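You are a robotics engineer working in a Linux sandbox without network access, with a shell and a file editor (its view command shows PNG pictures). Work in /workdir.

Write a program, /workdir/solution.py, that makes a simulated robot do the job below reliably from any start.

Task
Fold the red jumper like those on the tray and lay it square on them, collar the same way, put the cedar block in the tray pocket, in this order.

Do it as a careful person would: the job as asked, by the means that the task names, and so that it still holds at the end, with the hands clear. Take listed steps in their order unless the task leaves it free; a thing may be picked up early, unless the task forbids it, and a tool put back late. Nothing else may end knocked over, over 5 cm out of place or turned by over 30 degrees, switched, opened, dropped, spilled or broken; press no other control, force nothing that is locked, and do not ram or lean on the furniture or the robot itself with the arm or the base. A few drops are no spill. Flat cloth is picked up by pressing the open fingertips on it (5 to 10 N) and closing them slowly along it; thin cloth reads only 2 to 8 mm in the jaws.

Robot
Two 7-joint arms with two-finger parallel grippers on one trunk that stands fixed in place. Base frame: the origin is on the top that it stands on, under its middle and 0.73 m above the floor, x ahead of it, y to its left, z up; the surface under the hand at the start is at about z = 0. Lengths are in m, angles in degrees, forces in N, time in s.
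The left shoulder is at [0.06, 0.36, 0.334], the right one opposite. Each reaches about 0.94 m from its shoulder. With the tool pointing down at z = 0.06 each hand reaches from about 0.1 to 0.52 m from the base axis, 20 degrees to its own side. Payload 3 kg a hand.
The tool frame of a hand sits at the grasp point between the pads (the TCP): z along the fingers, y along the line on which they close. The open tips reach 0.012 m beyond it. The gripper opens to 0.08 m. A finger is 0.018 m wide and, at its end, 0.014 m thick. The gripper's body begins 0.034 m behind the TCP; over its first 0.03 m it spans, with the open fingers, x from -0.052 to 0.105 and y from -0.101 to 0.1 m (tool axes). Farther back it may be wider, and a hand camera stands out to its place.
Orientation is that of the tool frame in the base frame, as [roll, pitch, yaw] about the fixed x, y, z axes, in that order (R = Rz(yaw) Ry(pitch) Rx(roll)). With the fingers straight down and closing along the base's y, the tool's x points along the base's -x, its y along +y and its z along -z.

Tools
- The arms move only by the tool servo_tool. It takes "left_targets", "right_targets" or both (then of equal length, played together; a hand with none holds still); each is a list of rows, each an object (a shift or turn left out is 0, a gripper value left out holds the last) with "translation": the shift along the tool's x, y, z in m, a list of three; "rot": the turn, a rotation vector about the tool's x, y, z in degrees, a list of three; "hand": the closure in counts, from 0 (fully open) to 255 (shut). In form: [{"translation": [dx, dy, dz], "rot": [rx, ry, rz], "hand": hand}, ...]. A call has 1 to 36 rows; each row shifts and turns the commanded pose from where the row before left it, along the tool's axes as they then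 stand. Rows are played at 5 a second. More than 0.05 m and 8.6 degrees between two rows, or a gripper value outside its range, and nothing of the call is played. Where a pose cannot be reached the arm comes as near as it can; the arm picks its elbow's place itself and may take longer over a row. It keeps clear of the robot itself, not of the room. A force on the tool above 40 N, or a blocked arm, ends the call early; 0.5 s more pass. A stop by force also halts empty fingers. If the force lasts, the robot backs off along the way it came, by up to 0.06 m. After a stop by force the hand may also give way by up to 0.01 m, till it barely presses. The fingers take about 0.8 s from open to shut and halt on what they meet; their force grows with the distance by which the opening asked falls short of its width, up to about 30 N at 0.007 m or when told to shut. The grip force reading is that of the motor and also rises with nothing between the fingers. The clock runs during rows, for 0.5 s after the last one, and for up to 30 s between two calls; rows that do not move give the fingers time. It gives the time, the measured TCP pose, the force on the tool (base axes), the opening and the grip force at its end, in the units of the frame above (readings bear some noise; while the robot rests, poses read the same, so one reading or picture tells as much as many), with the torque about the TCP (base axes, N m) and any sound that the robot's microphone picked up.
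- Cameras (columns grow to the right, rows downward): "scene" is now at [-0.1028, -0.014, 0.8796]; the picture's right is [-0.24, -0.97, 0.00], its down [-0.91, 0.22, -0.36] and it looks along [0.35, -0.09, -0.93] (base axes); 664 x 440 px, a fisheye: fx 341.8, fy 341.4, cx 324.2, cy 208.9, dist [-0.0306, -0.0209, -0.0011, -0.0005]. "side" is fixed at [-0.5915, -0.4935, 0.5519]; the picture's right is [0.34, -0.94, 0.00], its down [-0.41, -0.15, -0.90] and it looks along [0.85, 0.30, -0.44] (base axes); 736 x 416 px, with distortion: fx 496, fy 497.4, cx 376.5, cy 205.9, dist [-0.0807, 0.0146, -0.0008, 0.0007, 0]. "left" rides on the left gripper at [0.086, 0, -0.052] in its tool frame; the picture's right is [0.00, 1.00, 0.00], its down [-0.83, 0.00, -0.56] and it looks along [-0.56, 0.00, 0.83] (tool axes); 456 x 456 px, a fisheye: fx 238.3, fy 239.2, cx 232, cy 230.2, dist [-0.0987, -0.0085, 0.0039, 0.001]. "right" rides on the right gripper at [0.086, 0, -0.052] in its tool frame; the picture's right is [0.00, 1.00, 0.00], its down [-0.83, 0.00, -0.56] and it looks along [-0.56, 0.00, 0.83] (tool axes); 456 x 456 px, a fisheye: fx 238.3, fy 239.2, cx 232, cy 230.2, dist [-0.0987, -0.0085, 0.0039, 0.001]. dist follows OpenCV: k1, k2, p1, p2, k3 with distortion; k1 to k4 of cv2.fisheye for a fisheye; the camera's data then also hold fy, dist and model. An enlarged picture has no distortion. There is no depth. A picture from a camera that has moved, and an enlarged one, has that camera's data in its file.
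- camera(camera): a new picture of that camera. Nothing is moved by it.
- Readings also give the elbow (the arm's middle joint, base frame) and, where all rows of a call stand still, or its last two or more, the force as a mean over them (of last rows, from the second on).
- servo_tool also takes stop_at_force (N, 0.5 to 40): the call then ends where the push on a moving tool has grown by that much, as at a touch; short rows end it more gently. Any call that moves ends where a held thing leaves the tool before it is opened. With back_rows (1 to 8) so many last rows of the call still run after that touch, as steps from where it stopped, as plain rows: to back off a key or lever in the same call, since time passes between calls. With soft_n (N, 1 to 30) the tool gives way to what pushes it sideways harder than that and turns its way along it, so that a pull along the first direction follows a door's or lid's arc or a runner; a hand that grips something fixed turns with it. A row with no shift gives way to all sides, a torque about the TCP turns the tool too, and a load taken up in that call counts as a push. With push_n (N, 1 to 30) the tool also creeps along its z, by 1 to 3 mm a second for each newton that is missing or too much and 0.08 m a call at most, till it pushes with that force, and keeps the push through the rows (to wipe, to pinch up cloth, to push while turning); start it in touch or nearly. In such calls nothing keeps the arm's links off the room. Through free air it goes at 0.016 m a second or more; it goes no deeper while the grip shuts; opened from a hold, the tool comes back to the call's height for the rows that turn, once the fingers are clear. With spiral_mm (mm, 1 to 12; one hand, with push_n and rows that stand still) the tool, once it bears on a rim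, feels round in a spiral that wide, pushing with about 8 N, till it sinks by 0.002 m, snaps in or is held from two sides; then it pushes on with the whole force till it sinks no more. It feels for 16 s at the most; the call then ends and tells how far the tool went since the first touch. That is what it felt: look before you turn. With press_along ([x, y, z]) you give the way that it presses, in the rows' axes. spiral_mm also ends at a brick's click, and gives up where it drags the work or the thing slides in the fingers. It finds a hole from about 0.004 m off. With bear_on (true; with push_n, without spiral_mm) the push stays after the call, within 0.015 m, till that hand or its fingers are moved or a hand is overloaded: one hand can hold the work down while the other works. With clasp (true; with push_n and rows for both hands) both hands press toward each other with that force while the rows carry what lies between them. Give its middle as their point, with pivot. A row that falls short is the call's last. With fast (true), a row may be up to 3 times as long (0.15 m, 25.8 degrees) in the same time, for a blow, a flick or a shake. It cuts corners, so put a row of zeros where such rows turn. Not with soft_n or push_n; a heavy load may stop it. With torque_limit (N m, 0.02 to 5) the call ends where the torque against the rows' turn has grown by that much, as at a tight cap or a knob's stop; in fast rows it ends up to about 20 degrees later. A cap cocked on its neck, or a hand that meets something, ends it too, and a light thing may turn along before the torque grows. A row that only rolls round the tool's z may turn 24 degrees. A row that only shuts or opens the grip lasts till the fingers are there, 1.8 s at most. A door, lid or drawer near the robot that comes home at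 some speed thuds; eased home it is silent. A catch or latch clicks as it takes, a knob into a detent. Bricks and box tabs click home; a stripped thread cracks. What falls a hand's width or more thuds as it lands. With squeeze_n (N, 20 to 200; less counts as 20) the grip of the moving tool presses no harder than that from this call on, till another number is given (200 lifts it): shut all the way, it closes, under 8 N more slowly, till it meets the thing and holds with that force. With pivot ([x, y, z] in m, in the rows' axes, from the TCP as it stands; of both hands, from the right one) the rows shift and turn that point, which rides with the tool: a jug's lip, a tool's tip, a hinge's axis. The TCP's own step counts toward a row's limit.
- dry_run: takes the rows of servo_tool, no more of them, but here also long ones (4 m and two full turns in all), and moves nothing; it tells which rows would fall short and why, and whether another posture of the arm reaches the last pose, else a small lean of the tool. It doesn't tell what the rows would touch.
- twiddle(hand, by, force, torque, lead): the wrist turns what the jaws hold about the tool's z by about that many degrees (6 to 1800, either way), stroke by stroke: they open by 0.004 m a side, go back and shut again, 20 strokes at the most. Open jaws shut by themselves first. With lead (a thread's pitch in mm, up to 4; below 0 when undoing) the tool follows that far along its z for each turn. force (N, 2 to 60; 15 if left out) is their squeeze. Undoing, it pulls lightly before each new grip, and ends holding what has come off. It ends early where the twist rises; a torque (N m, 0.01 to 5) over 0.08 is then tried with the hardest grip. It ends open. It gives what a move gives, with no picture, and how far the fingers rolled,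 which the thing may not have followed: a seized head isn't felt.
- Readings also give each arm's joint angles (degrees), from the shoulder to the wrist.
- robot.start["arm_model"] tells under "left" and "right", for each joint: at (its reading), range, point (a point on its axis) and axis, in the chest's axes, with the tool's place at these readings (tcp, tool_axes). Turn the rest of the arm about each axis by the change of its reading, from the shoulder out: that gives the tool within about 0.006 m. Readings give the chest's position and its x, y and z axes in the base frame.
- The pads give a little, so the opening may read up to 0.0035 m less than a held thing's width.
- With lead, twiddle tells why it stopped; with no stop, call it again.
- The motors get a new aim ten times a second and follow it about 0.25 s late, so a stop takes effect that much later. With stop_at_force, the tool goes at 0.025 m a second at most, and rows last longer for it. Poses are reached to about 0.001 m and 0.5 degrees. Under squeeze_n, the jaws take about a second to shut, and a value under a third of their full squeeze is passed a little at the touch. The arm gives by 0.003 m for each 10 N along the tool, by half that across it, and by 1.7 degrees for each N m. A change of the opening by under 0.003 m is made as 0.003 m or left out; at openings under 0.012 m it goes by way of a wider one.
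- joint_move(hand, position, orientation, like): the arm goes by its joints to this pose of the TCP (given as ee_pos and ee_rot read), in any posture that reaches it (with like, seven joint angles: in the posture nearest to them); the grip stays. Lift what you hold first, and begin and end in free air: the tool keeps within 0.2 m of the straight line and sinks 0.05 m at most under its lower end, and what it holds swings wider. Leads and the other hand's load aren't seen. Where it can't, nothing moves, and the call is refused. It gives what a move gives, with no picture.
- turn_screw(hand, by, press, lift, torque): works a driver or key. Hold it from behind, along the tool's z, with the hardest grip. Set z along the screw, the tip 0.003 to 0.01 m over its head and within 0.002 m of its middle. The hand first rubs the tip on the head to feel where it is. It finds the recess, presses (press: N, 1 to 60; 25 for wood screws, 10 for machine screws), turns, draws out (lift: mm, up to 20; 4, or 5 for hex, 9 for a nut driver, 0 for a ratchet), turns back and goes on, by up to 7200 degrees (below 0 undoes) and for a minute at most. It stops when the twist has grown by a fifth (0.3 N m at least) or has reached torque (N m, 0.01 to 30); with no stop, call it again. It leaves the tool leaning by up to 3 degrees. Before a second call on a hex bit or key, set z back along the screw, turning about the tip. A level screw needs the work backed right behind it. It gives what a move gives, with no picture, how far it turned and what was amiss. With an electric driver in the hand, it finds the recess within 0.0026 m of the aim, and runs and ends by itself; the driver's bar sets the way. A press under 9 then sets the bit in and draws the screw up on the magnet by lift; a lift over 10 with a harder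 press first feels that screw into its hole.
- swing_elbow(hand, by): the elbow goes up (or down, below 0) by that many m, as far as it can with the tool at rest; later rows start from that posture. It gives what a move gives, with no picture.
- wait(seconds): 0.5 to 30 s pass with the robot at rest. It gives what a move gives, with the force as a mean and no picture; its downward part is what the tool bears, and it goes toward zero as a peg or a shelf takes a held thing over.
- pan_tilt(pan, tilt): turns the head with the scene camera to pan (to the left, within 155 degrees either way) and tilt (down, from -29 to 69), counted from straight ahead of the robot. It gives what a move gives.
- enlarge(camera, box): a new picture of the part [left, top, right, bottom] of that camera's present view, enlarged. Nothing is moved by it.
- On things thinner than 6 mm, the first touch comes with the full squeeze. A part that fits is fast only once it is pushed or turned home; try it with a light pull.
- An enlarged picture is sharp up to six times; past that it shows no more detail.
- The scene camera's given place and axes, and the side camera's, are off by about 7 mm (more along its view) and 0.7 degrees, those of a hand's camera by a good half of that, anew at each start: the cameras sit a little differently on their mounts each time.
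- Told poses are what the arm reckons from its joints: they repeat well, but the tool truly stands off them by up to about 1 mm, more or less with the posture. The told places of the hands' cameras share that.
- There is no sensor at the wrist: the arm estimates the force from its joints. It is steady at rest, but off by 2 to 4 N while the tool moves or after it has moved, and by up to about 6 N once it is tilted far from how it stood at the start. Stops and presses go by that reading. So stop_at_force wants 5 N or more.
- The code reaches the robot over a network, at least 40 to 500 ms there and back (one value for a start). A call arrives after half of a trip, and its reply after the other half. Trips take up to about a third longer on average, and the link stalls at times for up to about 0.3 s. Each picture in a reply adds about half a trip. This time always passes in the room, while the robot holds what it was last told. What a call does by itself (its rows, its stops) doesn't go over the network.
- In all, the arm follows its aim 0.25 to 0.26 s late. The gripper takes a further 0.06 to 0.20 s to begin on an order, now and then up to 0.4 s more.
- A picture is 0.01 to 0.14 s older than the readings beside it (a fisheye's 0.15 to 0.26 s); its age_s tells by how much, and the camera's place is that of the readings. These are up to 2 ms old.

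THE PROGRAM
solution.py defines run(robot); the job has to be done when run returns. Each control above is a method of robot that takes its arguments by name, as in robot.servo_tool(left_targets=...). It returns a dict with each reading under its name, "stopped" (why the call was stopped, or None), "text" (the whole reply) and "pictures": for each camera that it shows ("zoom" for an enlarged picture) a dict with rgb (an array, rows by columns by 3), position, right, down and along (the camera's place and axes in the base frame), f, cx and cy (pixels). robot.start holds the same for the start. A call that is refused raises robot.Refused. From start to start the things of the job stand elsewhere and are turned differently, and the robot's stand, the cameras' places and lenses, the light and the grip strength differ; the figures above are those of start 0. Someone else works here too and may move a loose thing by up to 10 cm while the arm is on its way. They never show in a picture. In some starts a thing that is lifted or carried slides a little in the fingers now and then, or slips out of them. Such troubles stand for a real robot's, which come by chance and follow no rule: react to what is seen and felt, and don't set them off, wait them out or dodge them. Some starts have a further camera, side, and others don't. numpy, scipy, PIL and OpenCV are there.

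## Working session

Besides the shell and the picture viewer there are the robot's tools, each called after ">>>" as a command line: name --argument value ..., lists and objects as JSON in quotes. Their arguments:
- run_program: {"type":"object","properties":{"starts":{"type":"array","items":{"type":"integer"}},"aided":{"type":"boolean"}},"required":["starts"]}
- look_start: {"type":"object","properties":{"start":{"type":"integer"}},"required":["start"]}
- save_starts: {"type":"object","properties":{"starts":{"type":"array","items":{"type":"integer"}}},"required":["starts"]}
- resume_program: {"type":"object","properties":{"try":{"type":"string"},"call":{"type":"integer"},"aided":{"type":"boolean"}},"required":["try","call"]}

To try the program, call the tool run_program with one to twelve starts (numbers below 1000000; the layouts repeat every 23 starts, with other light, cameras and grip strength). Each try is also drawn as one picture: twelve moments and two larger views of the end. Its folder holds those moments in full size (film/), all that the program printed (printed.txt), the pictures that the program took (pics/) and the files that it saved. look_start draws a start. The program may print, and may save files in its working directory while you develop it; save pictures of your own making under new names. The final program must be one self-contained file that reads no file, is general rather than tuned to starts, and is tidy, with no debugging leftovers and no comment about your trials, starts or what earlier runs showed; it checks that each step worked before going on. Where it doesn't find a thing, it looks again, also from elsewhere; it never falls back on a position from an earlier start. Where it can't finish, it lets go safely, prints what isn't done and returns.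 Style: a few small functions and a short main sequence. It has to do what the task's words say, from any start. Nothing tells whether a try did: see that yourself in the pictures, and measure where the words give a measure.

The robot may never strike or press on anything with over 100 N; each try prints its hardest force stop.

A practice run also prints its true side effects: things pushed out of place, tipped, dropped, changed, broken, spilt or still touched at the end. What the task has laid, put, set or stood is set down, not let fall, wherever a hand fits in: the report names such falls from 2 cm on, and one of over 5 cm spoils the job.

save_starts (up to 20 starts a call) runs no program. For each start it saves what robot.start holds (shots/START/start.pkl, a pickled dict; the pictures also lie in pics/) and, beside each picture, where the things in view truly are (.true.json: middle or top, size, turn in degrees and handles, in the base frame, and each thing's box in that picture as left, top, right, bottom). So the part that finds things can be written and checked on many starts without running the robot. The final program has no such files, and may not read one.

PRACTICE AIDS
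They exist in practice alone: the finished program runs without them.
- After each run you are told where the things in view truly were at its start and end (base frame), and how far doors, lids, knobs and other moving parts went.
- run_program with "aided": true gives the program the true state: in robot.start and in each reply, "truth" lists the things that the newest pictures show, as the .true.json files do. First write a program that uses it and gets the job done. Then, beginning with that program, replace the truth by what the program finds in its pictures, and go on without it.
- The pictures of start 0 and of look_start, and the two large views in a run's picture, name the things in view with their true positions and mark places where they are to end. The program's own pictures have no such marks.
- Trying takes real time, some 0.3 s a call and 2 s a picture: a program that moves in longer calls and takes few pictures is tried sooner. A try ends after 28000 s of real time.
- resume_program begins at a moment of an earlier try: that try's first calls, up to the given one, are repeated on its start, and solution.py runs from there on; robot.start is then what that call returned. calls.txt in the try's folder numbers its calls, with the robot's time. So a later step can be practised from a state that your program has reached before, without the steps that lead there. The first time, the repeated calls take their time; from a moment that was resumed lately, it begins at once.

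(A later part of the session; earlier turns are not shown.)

```bash
cd /workdir; cat fin/c_job.py
```

```text
def pinch(b, spots, width, floor=0.0, rows=6, steps=1, force=7):
    """Press the open fingertips on the cloth and close them along it."""
    for hand, p in spots.items():
        b.go(hand, p + 0.09 * UP)
    if DRY:  #dbg
        b.move({h: [p + UP * (0.07 if p[1] > 0.45 and p[0] < 0.42 else 0.01)] for h, p in spots.items()}, opening=width)  #dbg
        return b.fingers(list(spots), 0)  #dbg
    for again in (0, 1):
        b.move({h: [p] for h, p in spots.items()}, opening=width)
        b.play({h: [{"translation": [0, 0, 0]}] * (rows + 3 * again) for h in spots}, push_n=force)
        for part in np.linspace(1, 0, steps + 1)[1:-1]:
            b.play({h: [{"hand": counts(width * part)}] + [{"translation": [0, 0, 0]}] * 4 for h in spots}, push_n=force)
        bare = {h: b.at(h)[2] < floor + 0.0138 - 0.0008 * again for h in spots}
        closing = [{"hand": counts(width * part)} for part in np.array([0.6, 0.3, 0]) / steps]
        if not b.play({h: [{"translation": [0, 0, -0.003 * bare[h]]}] + closing for h in spots}):
            b.fingers(list(spots), 0)
        spots = {h: p for h, p in spots.items() if not b.has_cloth(h)}
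        if not spots:
            return
        log('MISSED', list(spots))  #dbg
        b.move({h: [p + 0.03 * UP] for h, p in spots.items()}, opening=width)
    raise Trouble("the fingers didn't catch the cloth")


def pair(b, middle, z, half, side, liked=(0, 0), yaws=None):
    """Poses of both hands at either side of a place, wrists apart, with one lean that is in reach of both."""
    leans, tilt = np.mgrid[-55:56:2.5, -40:41:2.5].reshape(2, -1).T, np.interp(half, (0.075, 0.11), (17, 10))
    if DRY: z = max(z, 0.09)  #dbg
    yaws = yaws or {h: heading(side) - 180 * (h == NEAR) for h in HANDS}
    poses = {h: pose(middle + SIDE[h] * half * side, z, yaws[h], -tilt * SIDE[h] * side) for h in HANDS}
    cost = np.linalg.norm((leans - liked) * (1, 2.5), axis=1) + 1e4 * sum(b.strain(h, p, leans + p[4:]) for h, p in poses.items())
    return {h: p + np.r_[0, 0, 0, 0, leans[np.argmin(cost)]] for h, p in poses.items()}


def hanging_place(table):
    return np.array([np.clip(table.edge - 0.1, 0.35, 0.44), np.clip(table.rim + 0.18, 0.2, 0.33)])


def take_end(b, near, way=None):
    """Pinch an end of the jumper with the near hand, and tell by how much the hand is turned from the sleeve's way."""
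    def find(pic):
        cloth = Cloth(pic, b.ground(near) + 0.005)
        return cloth.cuff(way or (0, 1)) if way or np.ptp(cloth.points[:, 1]) > 0.45 else cloth.tip()
    b.tag = 'heap'  #dbg
    yaws = (-90, 90) if near[1] > 0.3 else (-180, 0)
    (first, _), (xy, inward) = [search(b, NEAR, (max(near[0], 0.25), near[1]), find, 0.45, yaw) for yaw in yaws]
    log('end', first, xy, inward, b.truth()['own_corners'][:2, :2].ravel() if b.truth() else '')  #dbg
    if np.linalg.norm(first - xy) < 0.03:
        xy = (first + xy) / 2
    floor = PILE_TOP * (b.ground(xy) == PILE_TOP)
    pinch(b, {NEAR: b.stance(NEAR, xy, floor + 0.019, inward)}, 0.045, floor)
    return wrap(b.aim[NEAR][3] - inward)


def pick_up(b, table):
    """Take the jumper by a cuff if one sticks out, else by the near corner of its fold."""
    b.tag = 'where'  #dbg
    points = search(b, NEAR, (0.3, 0.4), Cloth, 0.45).points
    middle = points.mean(0)
    log('where', middle, np.ptp(points, axis=0))  #dbg
    if middle[1] > 0.5:
        return take_end(b, np.array([0.25, 0.6]))
    return take_end(b, middle, (table.ahead * (-0.6 if table.on_pile(middle) else 0.6), 1))


def trail(b, table, yaw):
    """Hang the jumper up and lower it sideways, so that its lowest end trails on the table; tells where that end is."""
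    (x, y), here = hanging_place(table), b.aim[NEAR]
    first = np.clip(here[3], -130, 140)
    b.go(FAR, HOME[FAR])
    b.move({NEAR: [pose(0.8 * here[:2] + 0.2 * np.array([x, 0.52]), np.clip(here[2] + 0.23, 0.25, 0.45), first),
                   pose((x + 0.04, 0.52), 0.62, (yaw + first) / 2), pose((x, y - 0.08), HANG_HEIGHT, yaw)]}, rest=3)
    b.shot('hangscene', [x, y, 0.35], 0.3)  #dbg
    if b.truth(): log('hang yaw', yaw, 'neck off', wrap(heading(b.truth()['neck'][:2] - b.at(NEAR)[:2]) - (-10 if table.ahead > 0 else 190)), 'length', HANG_HEIGHT - b.truth()['own_corners'][:2, 2].min(), 'held', b.truth()['own_corners'][:2, 2].argmax())  #dbg
    b.move({NEAR: [pose((x, y + dy), z, yaw) for dy, z in ((-0.04, 0.73), (0.08, 0.71), (0.41, 0.42))]}, speed=0.18)
    b.go(FAR, view((x - 0.02, y - 0.08), 0.3, 90, 5))
    b.tag = 'trail'  #dbg
    if DRY: return np.array([x, y - 0.03]), 90  #dbg
    expect(b.has_cloth(NEAR), "the jumper slipped out")
    with suppress(Trouble):
        return Cloth(b.snap(FAR), 0.008).cuff((0, -1))
    return b.at(NEAR)[:2], 90


def take_both_cuffs(b, table, yaw, swap):
    """If the jumper hangs short, the near hand takes its lowest end instead; an odd number of times swaps the cuffs."""
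    x, y = hanging_place(table)
    for changes in range(5):
        xy, inward = trail(b, table, yaw)
        log('cuff', xy, 'beyond', xy[1] - y, inward)  #dbg
        if xy[1] < y + 0.1 and changes % 2 == swap:
            return pinch(b, {FAR: b.stance(FAR, xy, 0.019, inward)}, 0.05)
        b.move({NEAR: [pose((x, y), 0.7, yaw), pose((x - 0.1, y + 0.48), 0.05, yaw)]}, speed=0.2)
        b.let_go([NEAR])
        take_end(b, np.array([x - 0.03, y + 0.2]), (0, -1))
    raise Trouble("no cuff was found")


def spread(b, table):
    """Stretch the jumper between its cuffs and lay it down doubled; the near hand keeps its hold."""
    (x, y), yaw = hanging_place(table), b.aim[NEAR][3]
    middle = max(table.rim + 0.2, 0.38 if table.ahead > 0 else 0.2)
    first, last = (0.23, table.edge - 0.095) if table.ahead > 0 else (table.edge + 0.08, table.edge - 0.255)

    def both(part, z, half, lean=0):
        xy = {h: np.array([first + part * (last - first), middle + SIDE[h] * half]) for h in HANDS}
        if DRY: z = max(z, 0.09)  #dbg
        low = {h: table.ground(xy[h] + [(0, 0), (0.05, 0), (-lean / 270, 0)]).max() + 0.04 for h in HANDS}
        return {h: pose(xy[h], max(z, low[h]), yaw if h == NEAR else 90, (lean, 10 * (h == FAR))) for h in HANDS}
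    b.move({NEAR: [pose((x, y + 0.41), 0.42, yaw), pose((x - 0.02, middle + 0.31), 0.4, yaw)],
            FAR: [pose((x, y - 0.1), 0.25, 90, (0, 15)), pose((x - 0.02, middle - 0.31), 0.4, 90, (0, 20))]})
    b.together(both(0, 0.34, 0.315))
    b.tr()  #dbg
    b.feel(both(0, 0.34, 0.385), 0.015)
    half = (b.at(NEAR)[1] - b.at(FAR)[1]) / 2 - 0.006
    log('taut', half); b.tr(); b.shot('T', [first, middle, 0.22])  #dbg
    if DRY: half = 0.35  #dbg
    else:  #dbg
      \expect(all(map(b.has_cloth, HANDS)), "a cuff slipped out")
    lean = 30 * (table.ahead > 0)
    b.together(both(0.07, 0.25, half), both(0.7, 0.105, half, 0.6 * lean), both(1, 0.045, half, lean), speed=0.15)
    b.tr()  #dbg
    down, pile = both(0.87, 0.025, half - 0.008), table.pile()
    if table.on_pile(down[FAR][:2], 0.05):
        down[FAR][:3] = (*pile.at(*np.clip(pile.of(down[FAR][:2]), (-0.025, -0.01), (0.025, 0.01))), PILE_TOP + 0.04)
    b.together({h: p - 0.015 * UP for h, p in down.items()}, speed=0.12)
    b.let_go([FAR], 0.035)
    return Frame((last - 0.04 * table.ahead, middle), (-table.ahead, 0))


def lay_out(b, table):
    """Get the jumper to lie flat and doubled, sleeves out, with its lower half on top."""
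    yaw, swap = 30 * table.ahead - 90 + pick_up(b, table), False
    for turn in (0, -35, 0, 20):
        try:
            take_both_cuffs(b, table, max(yaw + turn * table.ahead, -130), swap)
            swap = False
            f = spread(b, table)
            b.go(FAR, view(f.at(-0.16, 0.09), 0.34, 90, -10))
            b.tag = 'Tlay'  #dbg
            if DRY: b.let_go([NEAR], 0.035); return f, 0.2, 0.25  #dbg
            cloth = Cloth(b.snap(FAR))
            f, lengths, hem = cloth.body(f)
            log('Tlay', f.origin, 'turn', f.turn, 'lengths', lengths, 'hem', hem, 'neck', *([f.of(b.truth()['neck'][:2]), b.truth()['neck'][2], 'cuff', b.truth()['own_corners'][:2, 1].argmax()] if b.truth() else '')); b.shot('Tzoom', [*f.at(0, 0.1), 0], 0.17, FAR)  #dbg
            expect(0.175 < lengths.mean() < 0.219 and np.ptp(lengths) < 0.012 and 0.235 < hem < 0.285, "it didn't lie flat")
            swap = cloth.shoulders_show(f)
            expect(not swap, "its collar lay on top")
            b.let_go([NEAR], 0.035)
            return f, lengths.mean(), hem
        except Trouble as trouble:
            log('TROUBLE', traceback.format_exc()[-300:])  #dbg
            if not b.has_cloth(NEAR):
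                raise
            print(f"Hanging the jumper up again: {trouble}")
            if b.width(FAR) < 0.02:
                b.let_go([FAR])
    raise Trouble("the jumper wouldn't lie flat")


def level_hem(b, f, length, hem):
    """Lift the hem and lay it just short of the collar, so that the body is folded in half."""
    half = hem / 2 - 0.017
    spots = {NEAR: b.stance(NEAR, f.at(half, length - 0.012), 0.019, f.turn - 90, (0, 180)),
             FAR: b.stance(FAR, f.at(-half, length - 0.012), 0.019, f.turn + 90)}
    spots[FAR][4:] = 12 * toward(spots[FAR][3])
    b.go(FAR, spots[FAR] + 0.09 * UP)
    pinch(b, spots, 0.044)

    def both(v, z):
        return pair(b, b.inside(f.at(0, v)), z, half + 0.002, f.side, yaws={h: spots[h][3] for h in HANDS})
    b.together(both(0.11, 0.14), both(0.03, 0.19), both(-0.02, 0.205), both(-0.06, 0.145), speed=0.13)
    b.tr(); b.shot('open', [*f.at(0, 0.07), 0], 0.22)  #dbg
    b.together(both(0.025, 0.125), both(0.088, 0.07), both(0.115, 0.026), speed=0.13)
    b.let_go(HANDS)
    b.tag = 'hem'  #dbg
    if DRY: search(b, NEAR, f.at(0, 0.06), Cloth); return Frame(f.at(0, -0.035), f.along), 0.175  #dbg
    cloth = search(b, NEAR, f.at(0, 0.06), Cloth)
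    f, lengths, hem = cloth.body(f)
    log('hem', f.origin, 'turn', f.turn, 'lengths', lengths, 'hem', hem, 'neck', f.of(b.truth()['neck'][:2]) if b.truth() else '', 'caps', f.of(b.truth()['own_corners'][2:, :2]).ravel() if b.truth() else '')  #dbg
    expect(0.16 < lengths.mean() < 0.2 and np.ptp(lengths) < 0.02, "the body isn't folded in half")
    return f, lengths.mean()


def fold_sleeve(b, table, f, s):
    """Draw a sleeve across the body, which turns that side in with it, and leave its cuff beside the collar."""
    hand, xy = FAR if s < 0 and table.ahead < 0 else NEAR, f.at(s * 0.34, 0.05)
    level = table.ground(xy) + 0.008
    b.tag = 'cuffview'  #dbg
    if DRY: search(b, hand, xy, Cloth, level + 0.3, 0); xy, inward = (table.pile().at(0.025, 0.01), 100) if s < 0 and table.ahead < 0 else (f.at(s * 0.36, 0.03), -90 * s)  #dbg
    else:  #dbg
      \xy, inward = search(b, hand, xy, lambda pic: Cloth(pic, level).cuff(s * f.side), level + 0.3, 0)
    floor = PILE_TOP * table.on_pile(xy)
    log('cuff', hand, xy, f.of(xy), inward, floor)  #dbg
    pinch(b, {hand: b.stance(hand, xy - 0.003 * toward(inward), floor + 0.019, wrap(2 * inward - 180) / 2)}, 0.044, floor)
    if b.truth(): b.tr()  #dbg
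    yaw = b.aim[hand][3]
    turn = np.clip(yaw + 120 * s * table.ahead, *((-180, 100) if hand == NEAR else (-40, 250))) - yaw

    def at(u, v, z, part):
        xy = b.inside(f.at(s * u, v))
        lean = (xy[1] > 0.1 and xy[0] < 0.3) * min(333 * z + 35 * (v < 0), 35 if hand == FAR else 50)
        if DRY: z = max(z, 0.09)  #dbg
        p = b.eased(hand, pose(xy, z, yaw + part * turn, (-lean, 0)))
        p[:3] -= 0.012 * rotation(p)[:, 2]
        return p
    slack = 0 if s < 0 else -0.005 - 0.005 * table.ahead
    b.move({hand: [at(0.26, -0.015, 0.13 - slack / 2, 0.25), at(0.1, -0.025, 0.205 - slack, 0.55), at(-0.065, -0.03, 0.18 - slack, 0.7)]}, speed=0.15)
    b.tr(); b.shot('peel', [*f.at(0, 0.07), 0], 0.22)  #dbg
    b.move({hand: [at(-0.08, 0.03, 0.105, 0.8), at(-0.068, 0.1, 0.06, 1), at(-0.055, 0.13, 0.022, 1)]}, speed=0.12)
    b.tr()  #dbg
    if not DRY:  #dbg
      \expect(b.has_cloth(hand), "a cuff slipped out")
    b.let_go([hand])


def measure_bundle(b, f, length):
    """The frame on the middle of the folded jumper's fold, and its length from there to the collar."""
    def outline(pic):
        if DRY: return [(-0.095, 0.095), (0, 0.175)]  #dbg
        u, v = f.of(Cloth(pic, 0.012).points).T
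        log('outline', span(u[(v > 0.07) & (v < 0.12)]), *[span(v[np.abs(u - at) < 0.015]) for at in (-0.06, 0.06)], 'ends', span(u[v < 0.04]), span(u[v > 0.12]))  #dbg
        return span(u[(v > 0.07) & (v < 0.12)]), np.mean([span(v[np.abs(u - at) < 0.015]) for at in (-0.06, 0.06)], axis=0)
    b.tag = 'two'  #dbg
    sides, ends = np.mean([search(b, NEAR, f.at(0, 0.09), outline, yaw=yaw) for yaw in (90, -90)], axis=0)
    log('package', ends, sides, np.ptp(sides), 'length', length)  #dbg
    expect(0.16 < np.ptp(sides) < 0.218 and np.ptp(ends) > 0.158, "the folded jumper hasn't the pile's size")
    return Frame(f.at(sides.mean(), ends[0]), f.along), min(np.ptp(ends), length + 0.008)


def look_at_pile(b, table, find, yaw=0):
    x, y = table.pile().origin
    return search(b, FAR, (max(x, 0.25), y), find, yaw=yaw)


def measure_pile(b, table):
    """The pile's frame, as the mean of two views from opposite sides."""
    b.tag = 'tray2'  #dbg
    views = [look_at_pile(b, table, Table, yaw) for yaw in (180, 0)]
    for t in views: log('table', t.edge, 'rim', t.rim, 'pile', t.pile().origin, t.pile().along, t.size)  #dbg
    table.tray, table.spot = views[-1].tray, views[-1].spot
    return Frame(np.mean([v.pile().origin for v in views], axis=0), table.neckline * sum(v.tray.along for v in views))


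def lift_bundle(b, table, f, length):
    """Pinch through all layers at either side of the collar and lift them; tells where the bundle is held, and its length."""
    bite = 0.055 if table.ahead > 0 else 0.064
    for _ in range(3):
        f, length = measure_bundle(b, f, length)
        b.reach = CLOSE_REACH
        spots = pair(b, f.at(0, length - HOLD + bite / 2), 0.028, 0.068, f.side, (1.5 * table.ahead - 4.5) * f.along)
        pinch(b, spots, bite, rows=10, steps=3, force=9)
        b.reach = EASY_REACH
        tips = np.array([f.of((b.at(h) + 0.012 * b.axes(h)[:, 2])[:2]) for h in HANDS])[:, 0]
        half, least = np.ptp(tips) / 2 + 0.004, {h: max(b.width(h) - 0.0023, 0.0048) for h in HANDS}
        log('tips', tips.ravel(), 'aside', tips.mean(), 'half', half)  #dbg
        way = [pair(b, f.at(0, length - HOLD + v), z, half, f.side, (-12, 0)) for v, z in ((0.025, 0.035), (0.005, 0.1), (-0.025, 0.21))]
        b.together(*way[1:], speed=0.13)
        b.tr(); b.shot('carry', camera='side')  #dbg
        if DRY: return 0, half, length  #dbg
        if VAR and not _: least[NEAR] = 1  #dbg
        if all(b.width(h) > least[h] for h in HANDS):
            return tips.mean(), half, length
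        log('LAYER LOST')  #dbg
        b.together(*way[1::-1], speed=0.1)
        b.let_go(HANDS, 0.045)
    raise Trouble("a layer slid out of the fingers")


def lay_on_pile(b, table, pile, aside, half, length):
    """Lower the hanging bundle onto the pile fold first, turned against the slant that leaning hands give it."""
    def at(v, z, lean):
        xy = pile.at(aside + 0.003, v)
        return pair(b, xy, PILE_TOP + z, half, pile.side, -pile.along * max(lean, min((0.22 - xy[0]) * 400, 45)) * (table.ahead > 0))
    start, end = (-0.093, 0.018) if table.ahead > 0 else (-0.143, -0.004)
    free = length - HOLD
    end += free - length / 2
    slant = 0.02 - 0.0042 * np.mean([p[4:] @ pile.side for p in at(start, free + 0.04, 25).values()])
    log('slant', slant)  #dbg
    pile = Frame(pile.origin, pile.along - np.clip(slant, -0.1, 0.18) * pile.side)
    b.together(at(0.04 * table.ahead - 0.04, 0.21, 15), at(start, free + 0.04, 25), speed=0.15, rest=2)
    b.tr(); b.shot('over', camera='side')  #dbg
    b.together(at(start, free + 0.012, 25), at(start + 0.04, free + 0.002, 25), at(end - 0.025, 0.07, 25), at(end, 0.043, 25), speed=0.1)
    b.tr(); b.shot('down', camera='side')  #dbg
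    b.fingers(HANDS, 0.045)
    b.together(at(end + 0.01, 0.052, 20), at(end + 0.07, 0.05, 10), at(end + 0.08, 0.14, 10), speed=0.1)
    b.move({h: [pose((0.36, pile.origin[1] + 0.2 * SIDE[h]), 0.26, -70 * SIDE[h])] for h in HANDS})
    if PEEK: b.peek = 1; check_pile(b, table); b.peek = 0  #dbg


def smooth(b, table):
    """Stroke the collar open, then pat the jumper flat at its shoulders and between them."""
    pile = table.pile()

    def at(u, v, z):
        return b.stance(FAR, pile.at(u, v), PILE_TOP + 0.028, heading(pile.side)) + z * UP
    strokes = [at(u, v, z) for u in (-0.04, 0, 0.04) for v, z in ((0.022, 0.035), (0.022, 0.008), (0.09, 0.004), (0.09, 0.035))]
    pats = [at(u, v, z) for u, v in ((0.055, 0.025), (0, -0.015), (-0.055, 0.025)) for z in (0.04, 0, 0.04)]
    b.go(NEAR, HOME[NEAR])
    b.go(FAR, strokes[0] + 0.04 * UP)
    b.fingers([FAR], 0.013)
    b.move({FAR: strokes}, speed=0.12)
    b.fingers([FAR], 0.055)
    b.move({FAR: pats + [pats[-1] + 0.08 * UP]}, speed=0.1)


def check_pile(b, table):
    """See that the jumper lies smooth and square on the pile, in its size, with the collar on top."""
    b.tag = 'final'  #dbg
    cloth, pile = look_at_pile(b, table, lambda pic: Cloth(pic, PILE_TOP + 0.016)), table.pile()
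    edges = np.array([span(c) for c in pile.of(cloth.points).T])
    size, off = np.ptp(edges, axis=1), edges - np.outer(table.size / 2, (-1, 1))
    dark, u, v = cloth.lines(pile, (edges[0].mean(), edges[1, 1]))
    inner = ndimage.binary_erosion(cloth.mask, iterations=5)
    log('FINAL size', size, 'pile', table.size, 'off', off.ravel(), 'fill', len(cloth.points) * CELL ** 2 / size.prod(), 'neck', float(np.percentile(dark[inner & (np.abs(u) < 0.03) & (v > -0.065)], 95)), 'shoulders', float(np.percentile(dark[inner & (np.abs(u) > 0.05) & (np.abs(v + 0.06) < 0.025)], 95)), 'truth', pile.of(b.truth()['corners'][:, :2]).ravel() if b.truth() else '', *([b.truth()['top_z'], b.truth()['centre'][2]] if b.truth() else [])); b.shot('finalzoom', [*table.pile().origin, 0.07], 0.14, FAR); b.shot('end', camera='side')  #dbg
    if getattr(b, 'peek', 0): return  #dbg
    expect(np.abs(off).max() < 0.024 and np.abs(size - table.size).max() < 0.028, "the jumper's edges are off those of the pile")
    expect(len(cloth.points) * CELL ** 2 > 0.88 * size.prod(), "the jumper isn't square")
    expect(np.percentile(dark[inner & (np.abs(u) > 0.05) & (np.abs(v + 0.06) < 0.025)], 95) < 0.063, "the jumper is crumpled")
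    expect(np.percentile(dark[inner & (np.abs(u) < 0.03) & (v > -0.065)], 95) > 0.024, "the collar doesn't show")


def put_jumper(b, table):
    b.reach = EASY_REACH
    f, length, hem = lay_out(b, table)
    if getattr(b, 'redo', 0): return  #dbg
    f, length = level_hem(b, f, length, hem)
    for s in (-1, 1):
        fold_sleeve(b, table, f, s)
    pile = measure_pile(b, table)
    lay_on_pile(b, table, pile, *lift_bundle(b, table, f, length))
    smooth(b, table)
    check_pile(b, table)


def first_in_reach(b, hand, poses, above):
    """The first of the poses that the hand can come down to from this far above, and leave again."""
    for p in poses:
        if b.clear(hand, p, p[None, 4:], -0.008)[0] and b.reaches(hand, [p + above * UP, p, p + above * UP, b.aim[hand]]):
            log('chosen', hand, p)  #dbg
            return p
    raise Trouble(f"the {b.name[hand]} hand can't get there with the block")


def look_for_block(b, table, near):
    b.tag = 'blockview'  #dbg
    return search(b, FAR, near, lambda pic: find_block(pic, table))


def take_block(b, table, hand, block, skews, leans):
    """Grip the block, by its sides (skew 0) or its ends (90), and lift it; tells how the hand leans to keep it level."""
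    b.go(other(hand), HOME[other(hand)])
    entry = b.above(hand, block)
    b.go(hand, entry)
    grips = [(2 * min(abs(skew), abs(skew - 90) + 12) + lean + 2 * abs(tip) + 0.1 * abs(yaw - entry[3]), yaw, lean, tip)
             for skew in skews for yaw in block[3] + skew + np.array([-360, -180, 0, 180]) if abs(yaw - entry[3]) < 115
             for lean in leans for tip in (0, 10, -10)[:len(leans)]]
    p = first_in_reach(b, hand, [pose(block, block[2], yaw, tip * toward(yaw + 90) - lean * toward(yaw))
                                 for _, yaw, lean, tip in sorted(grips)], 0.06)
    b.move({hand: [p + 0.06 * UP]}, opening=0.08)
    b.tag = 'block'  #dbg
    with suppress(Trouble):
        block = find_block(b.snap(hand), table)
    if b.truth('cedar block'): log('block true', b.truth('cedar block')['centre'], b.truth('cedar block')['yaw'])  #dbg
    expect(np.linalg.norm(block[:3] - p[:3]) < 0.02, "the block isn't where it was")
    for aside in (0, 0.005, -0.005):
        p[:2] = block[:2] + aside * toward(p[3] + 90)
        b.move({hand: [p + 0.025 * UP]})
        if b.feel({hand: p}) or b.at(hand)[2] < p[2] + 0.01:
            b.fingers([hand], 0)
            b.move({hand: [p + 0.06 * UP, entry]}, speed=0.18)
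            expect(b.width(hand) > 0.015, "the fingers missed the block")
            b.swing(hand, entry)
            return -p[4:] @ toward(p[3])
        b.move({hand: [b.aim[hand] + 0.015 * UP]})
    raise Trouble("the fingers landed on the block")


def set_block(b, hand, places):
    """Carry the block to the first of the poses that is in reach, lower it till it stands, and let go."""
    p = first_in_reach(b, hand, places, 0.14)
    b.move({hand: [p + 0.14 * UP, p + 0.035 * UP]}, speed=0.18)
    expect(b.width(hand) > 0.015, "the block slipped out")
    for _ in range(2):
        if b.at(hand)[2] > p[2] + 0.015:
            b.feel({hand: p - 0.002 * UP})
    expect(b.at(hand)[2] < p[2] + 0.018, "the block didn't come down all the way")
    b.let_go([hand], min(b.width(hand) + 0.025, 0.08), 0.14)
    b.go(hand, HOME[hand])


def park_block(b, table, block=None):
    """Move the block out of the jumper's way, to where it is easy to take by its ends."""
    block = look_for_block(b, table, (0.27, 0.05)) if block is None else block
    hand = NEAR if block[1] > min(0, 0.15 - 1.3 * block[0]) else FAR
    lean = take_block(b, table, hand, block, (0, 15, -15, 30, -30, 40, -40, 90), range(0, 45, 5))
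    yaws = b.aim[hand][3] + np.array([0, 30, -30, 60, -60, 90, -90, 120])
    set_block(b, hand, [pose(table.park, BLOCK_GRIP, yaw, -lean * toward(yaw)) for yaw in yaws])


def pocket_block(b, table):
    """Take the block by its ends, set it down in the tray's pocket and see that it lies there."""
    block = look_for_block(b, table, table.park)
    if table.in_pocket(block[:2]):
        return
    if np.linalg.norm(block[:2] - table.park) > 0.04:
        park_block(b, table, block)
        block = look_for_block(b, table, table.park)
    hand = FAR if table.ahead > 0 else NEAR
    take_block(b, table, hand, block, [90], [0])
    yaw = wrap(heading(table.tray.along) + 90 * SIDE[hand]) - 90 * SIDE[hand]
    set_block(b, hand, [pose(table.tray.at(u, 0), BLOCK_GRIP + POCKET_FLOOR, yaw + turn) for turn in (0, 12, -12) for u in (0, -0.04, 0.04)])
    expect(table.in_pocket(look_for_block(b, table, b.inside(table.tray.origin))[:2]), "the block isn't in the pocket")


def face_jumper(b):
    """Turn to the side that the jumper lies on; the side that the hands start on is searched first."""
    side = 1 if b.at(NEAR)[1] + b.at(FAR)[1] > 0 else -1
    b.tag = 'side'  #dbg
    try:
        b.face(side)
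        search(b, NEAR, (0.3, 0.6), Cloth)
    except Trouble:
        b.face(-side)
        search(b, NEAR, (0.3, 0.6), Cloth)


def attempt(b, step, table):
    """Do a step; after a mishap let go safely and begin it anew, as long as patience lasts."""
    begun = b.now["time"]
    for left in reversed(range(6)):
        if step is put_jumper: left = min(left, TRIES - 6 + left)  #dbg
        try:
            return step(b, table)
        except Trouble as trouble:
            log('TROUBLE', traceback.format_exc()[-400:])  #dbg
            b.put_down()
            if not left or b.now["time"] - begun > PATIENCE:
                raise
            print(f"Trying again: {trouble}")


def run(robot):
    b = Arms(robot)
    try:
        face_jumper(b)
        b.call("pan_tilt", pan=0, tilt=60)
        b.tag = 'tray'  #dbg
        table = search(b, FAR, (0.27, 0), Table)
        log('table', table.edge, 'rim', table.rim, 'pile', table.pile().origin, table.pile().along, table.size)  #dbg
        b.wall, b.ground = table.edge + 0.008 if table.edge > 0.55 else np.inf, table.ground
        b.free = {NEAR: (0.33, table.rim + 0.22), FAR: table.park}
        b.reach = FULL_REACH
        attempt(b, park_block, table)
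        b.call('pan_tilt', pan=b.mirror[1] * 35, tilt=60); b.shot('scene')  #dbg
        try:
            attempt(b, put_jumper, table)
        except Trouble as trouble:
            print(f"Not done: the jumper doesn't lie neatly on the pile ({trouble})")
        if REDO: b.redo = 1; log('REDO'); put_jumper(b, table); return  #dbg
        table.top, b.reach = PILE_TOP + 0.04, FULL_REACH
        if not BLOCKS: return  #dbg
        b.call('pan_tilt', pan=0, tilt=60)  #dbg
        attempt(b, pocket_block, table)
    except Trouble as trouble:
        log('GAVE UP', traceback.format_exc()[-600:]); b.shot('end', camera='side'); b.shot('end')  #dbg
        print(f"Not done: {trouble}")
```

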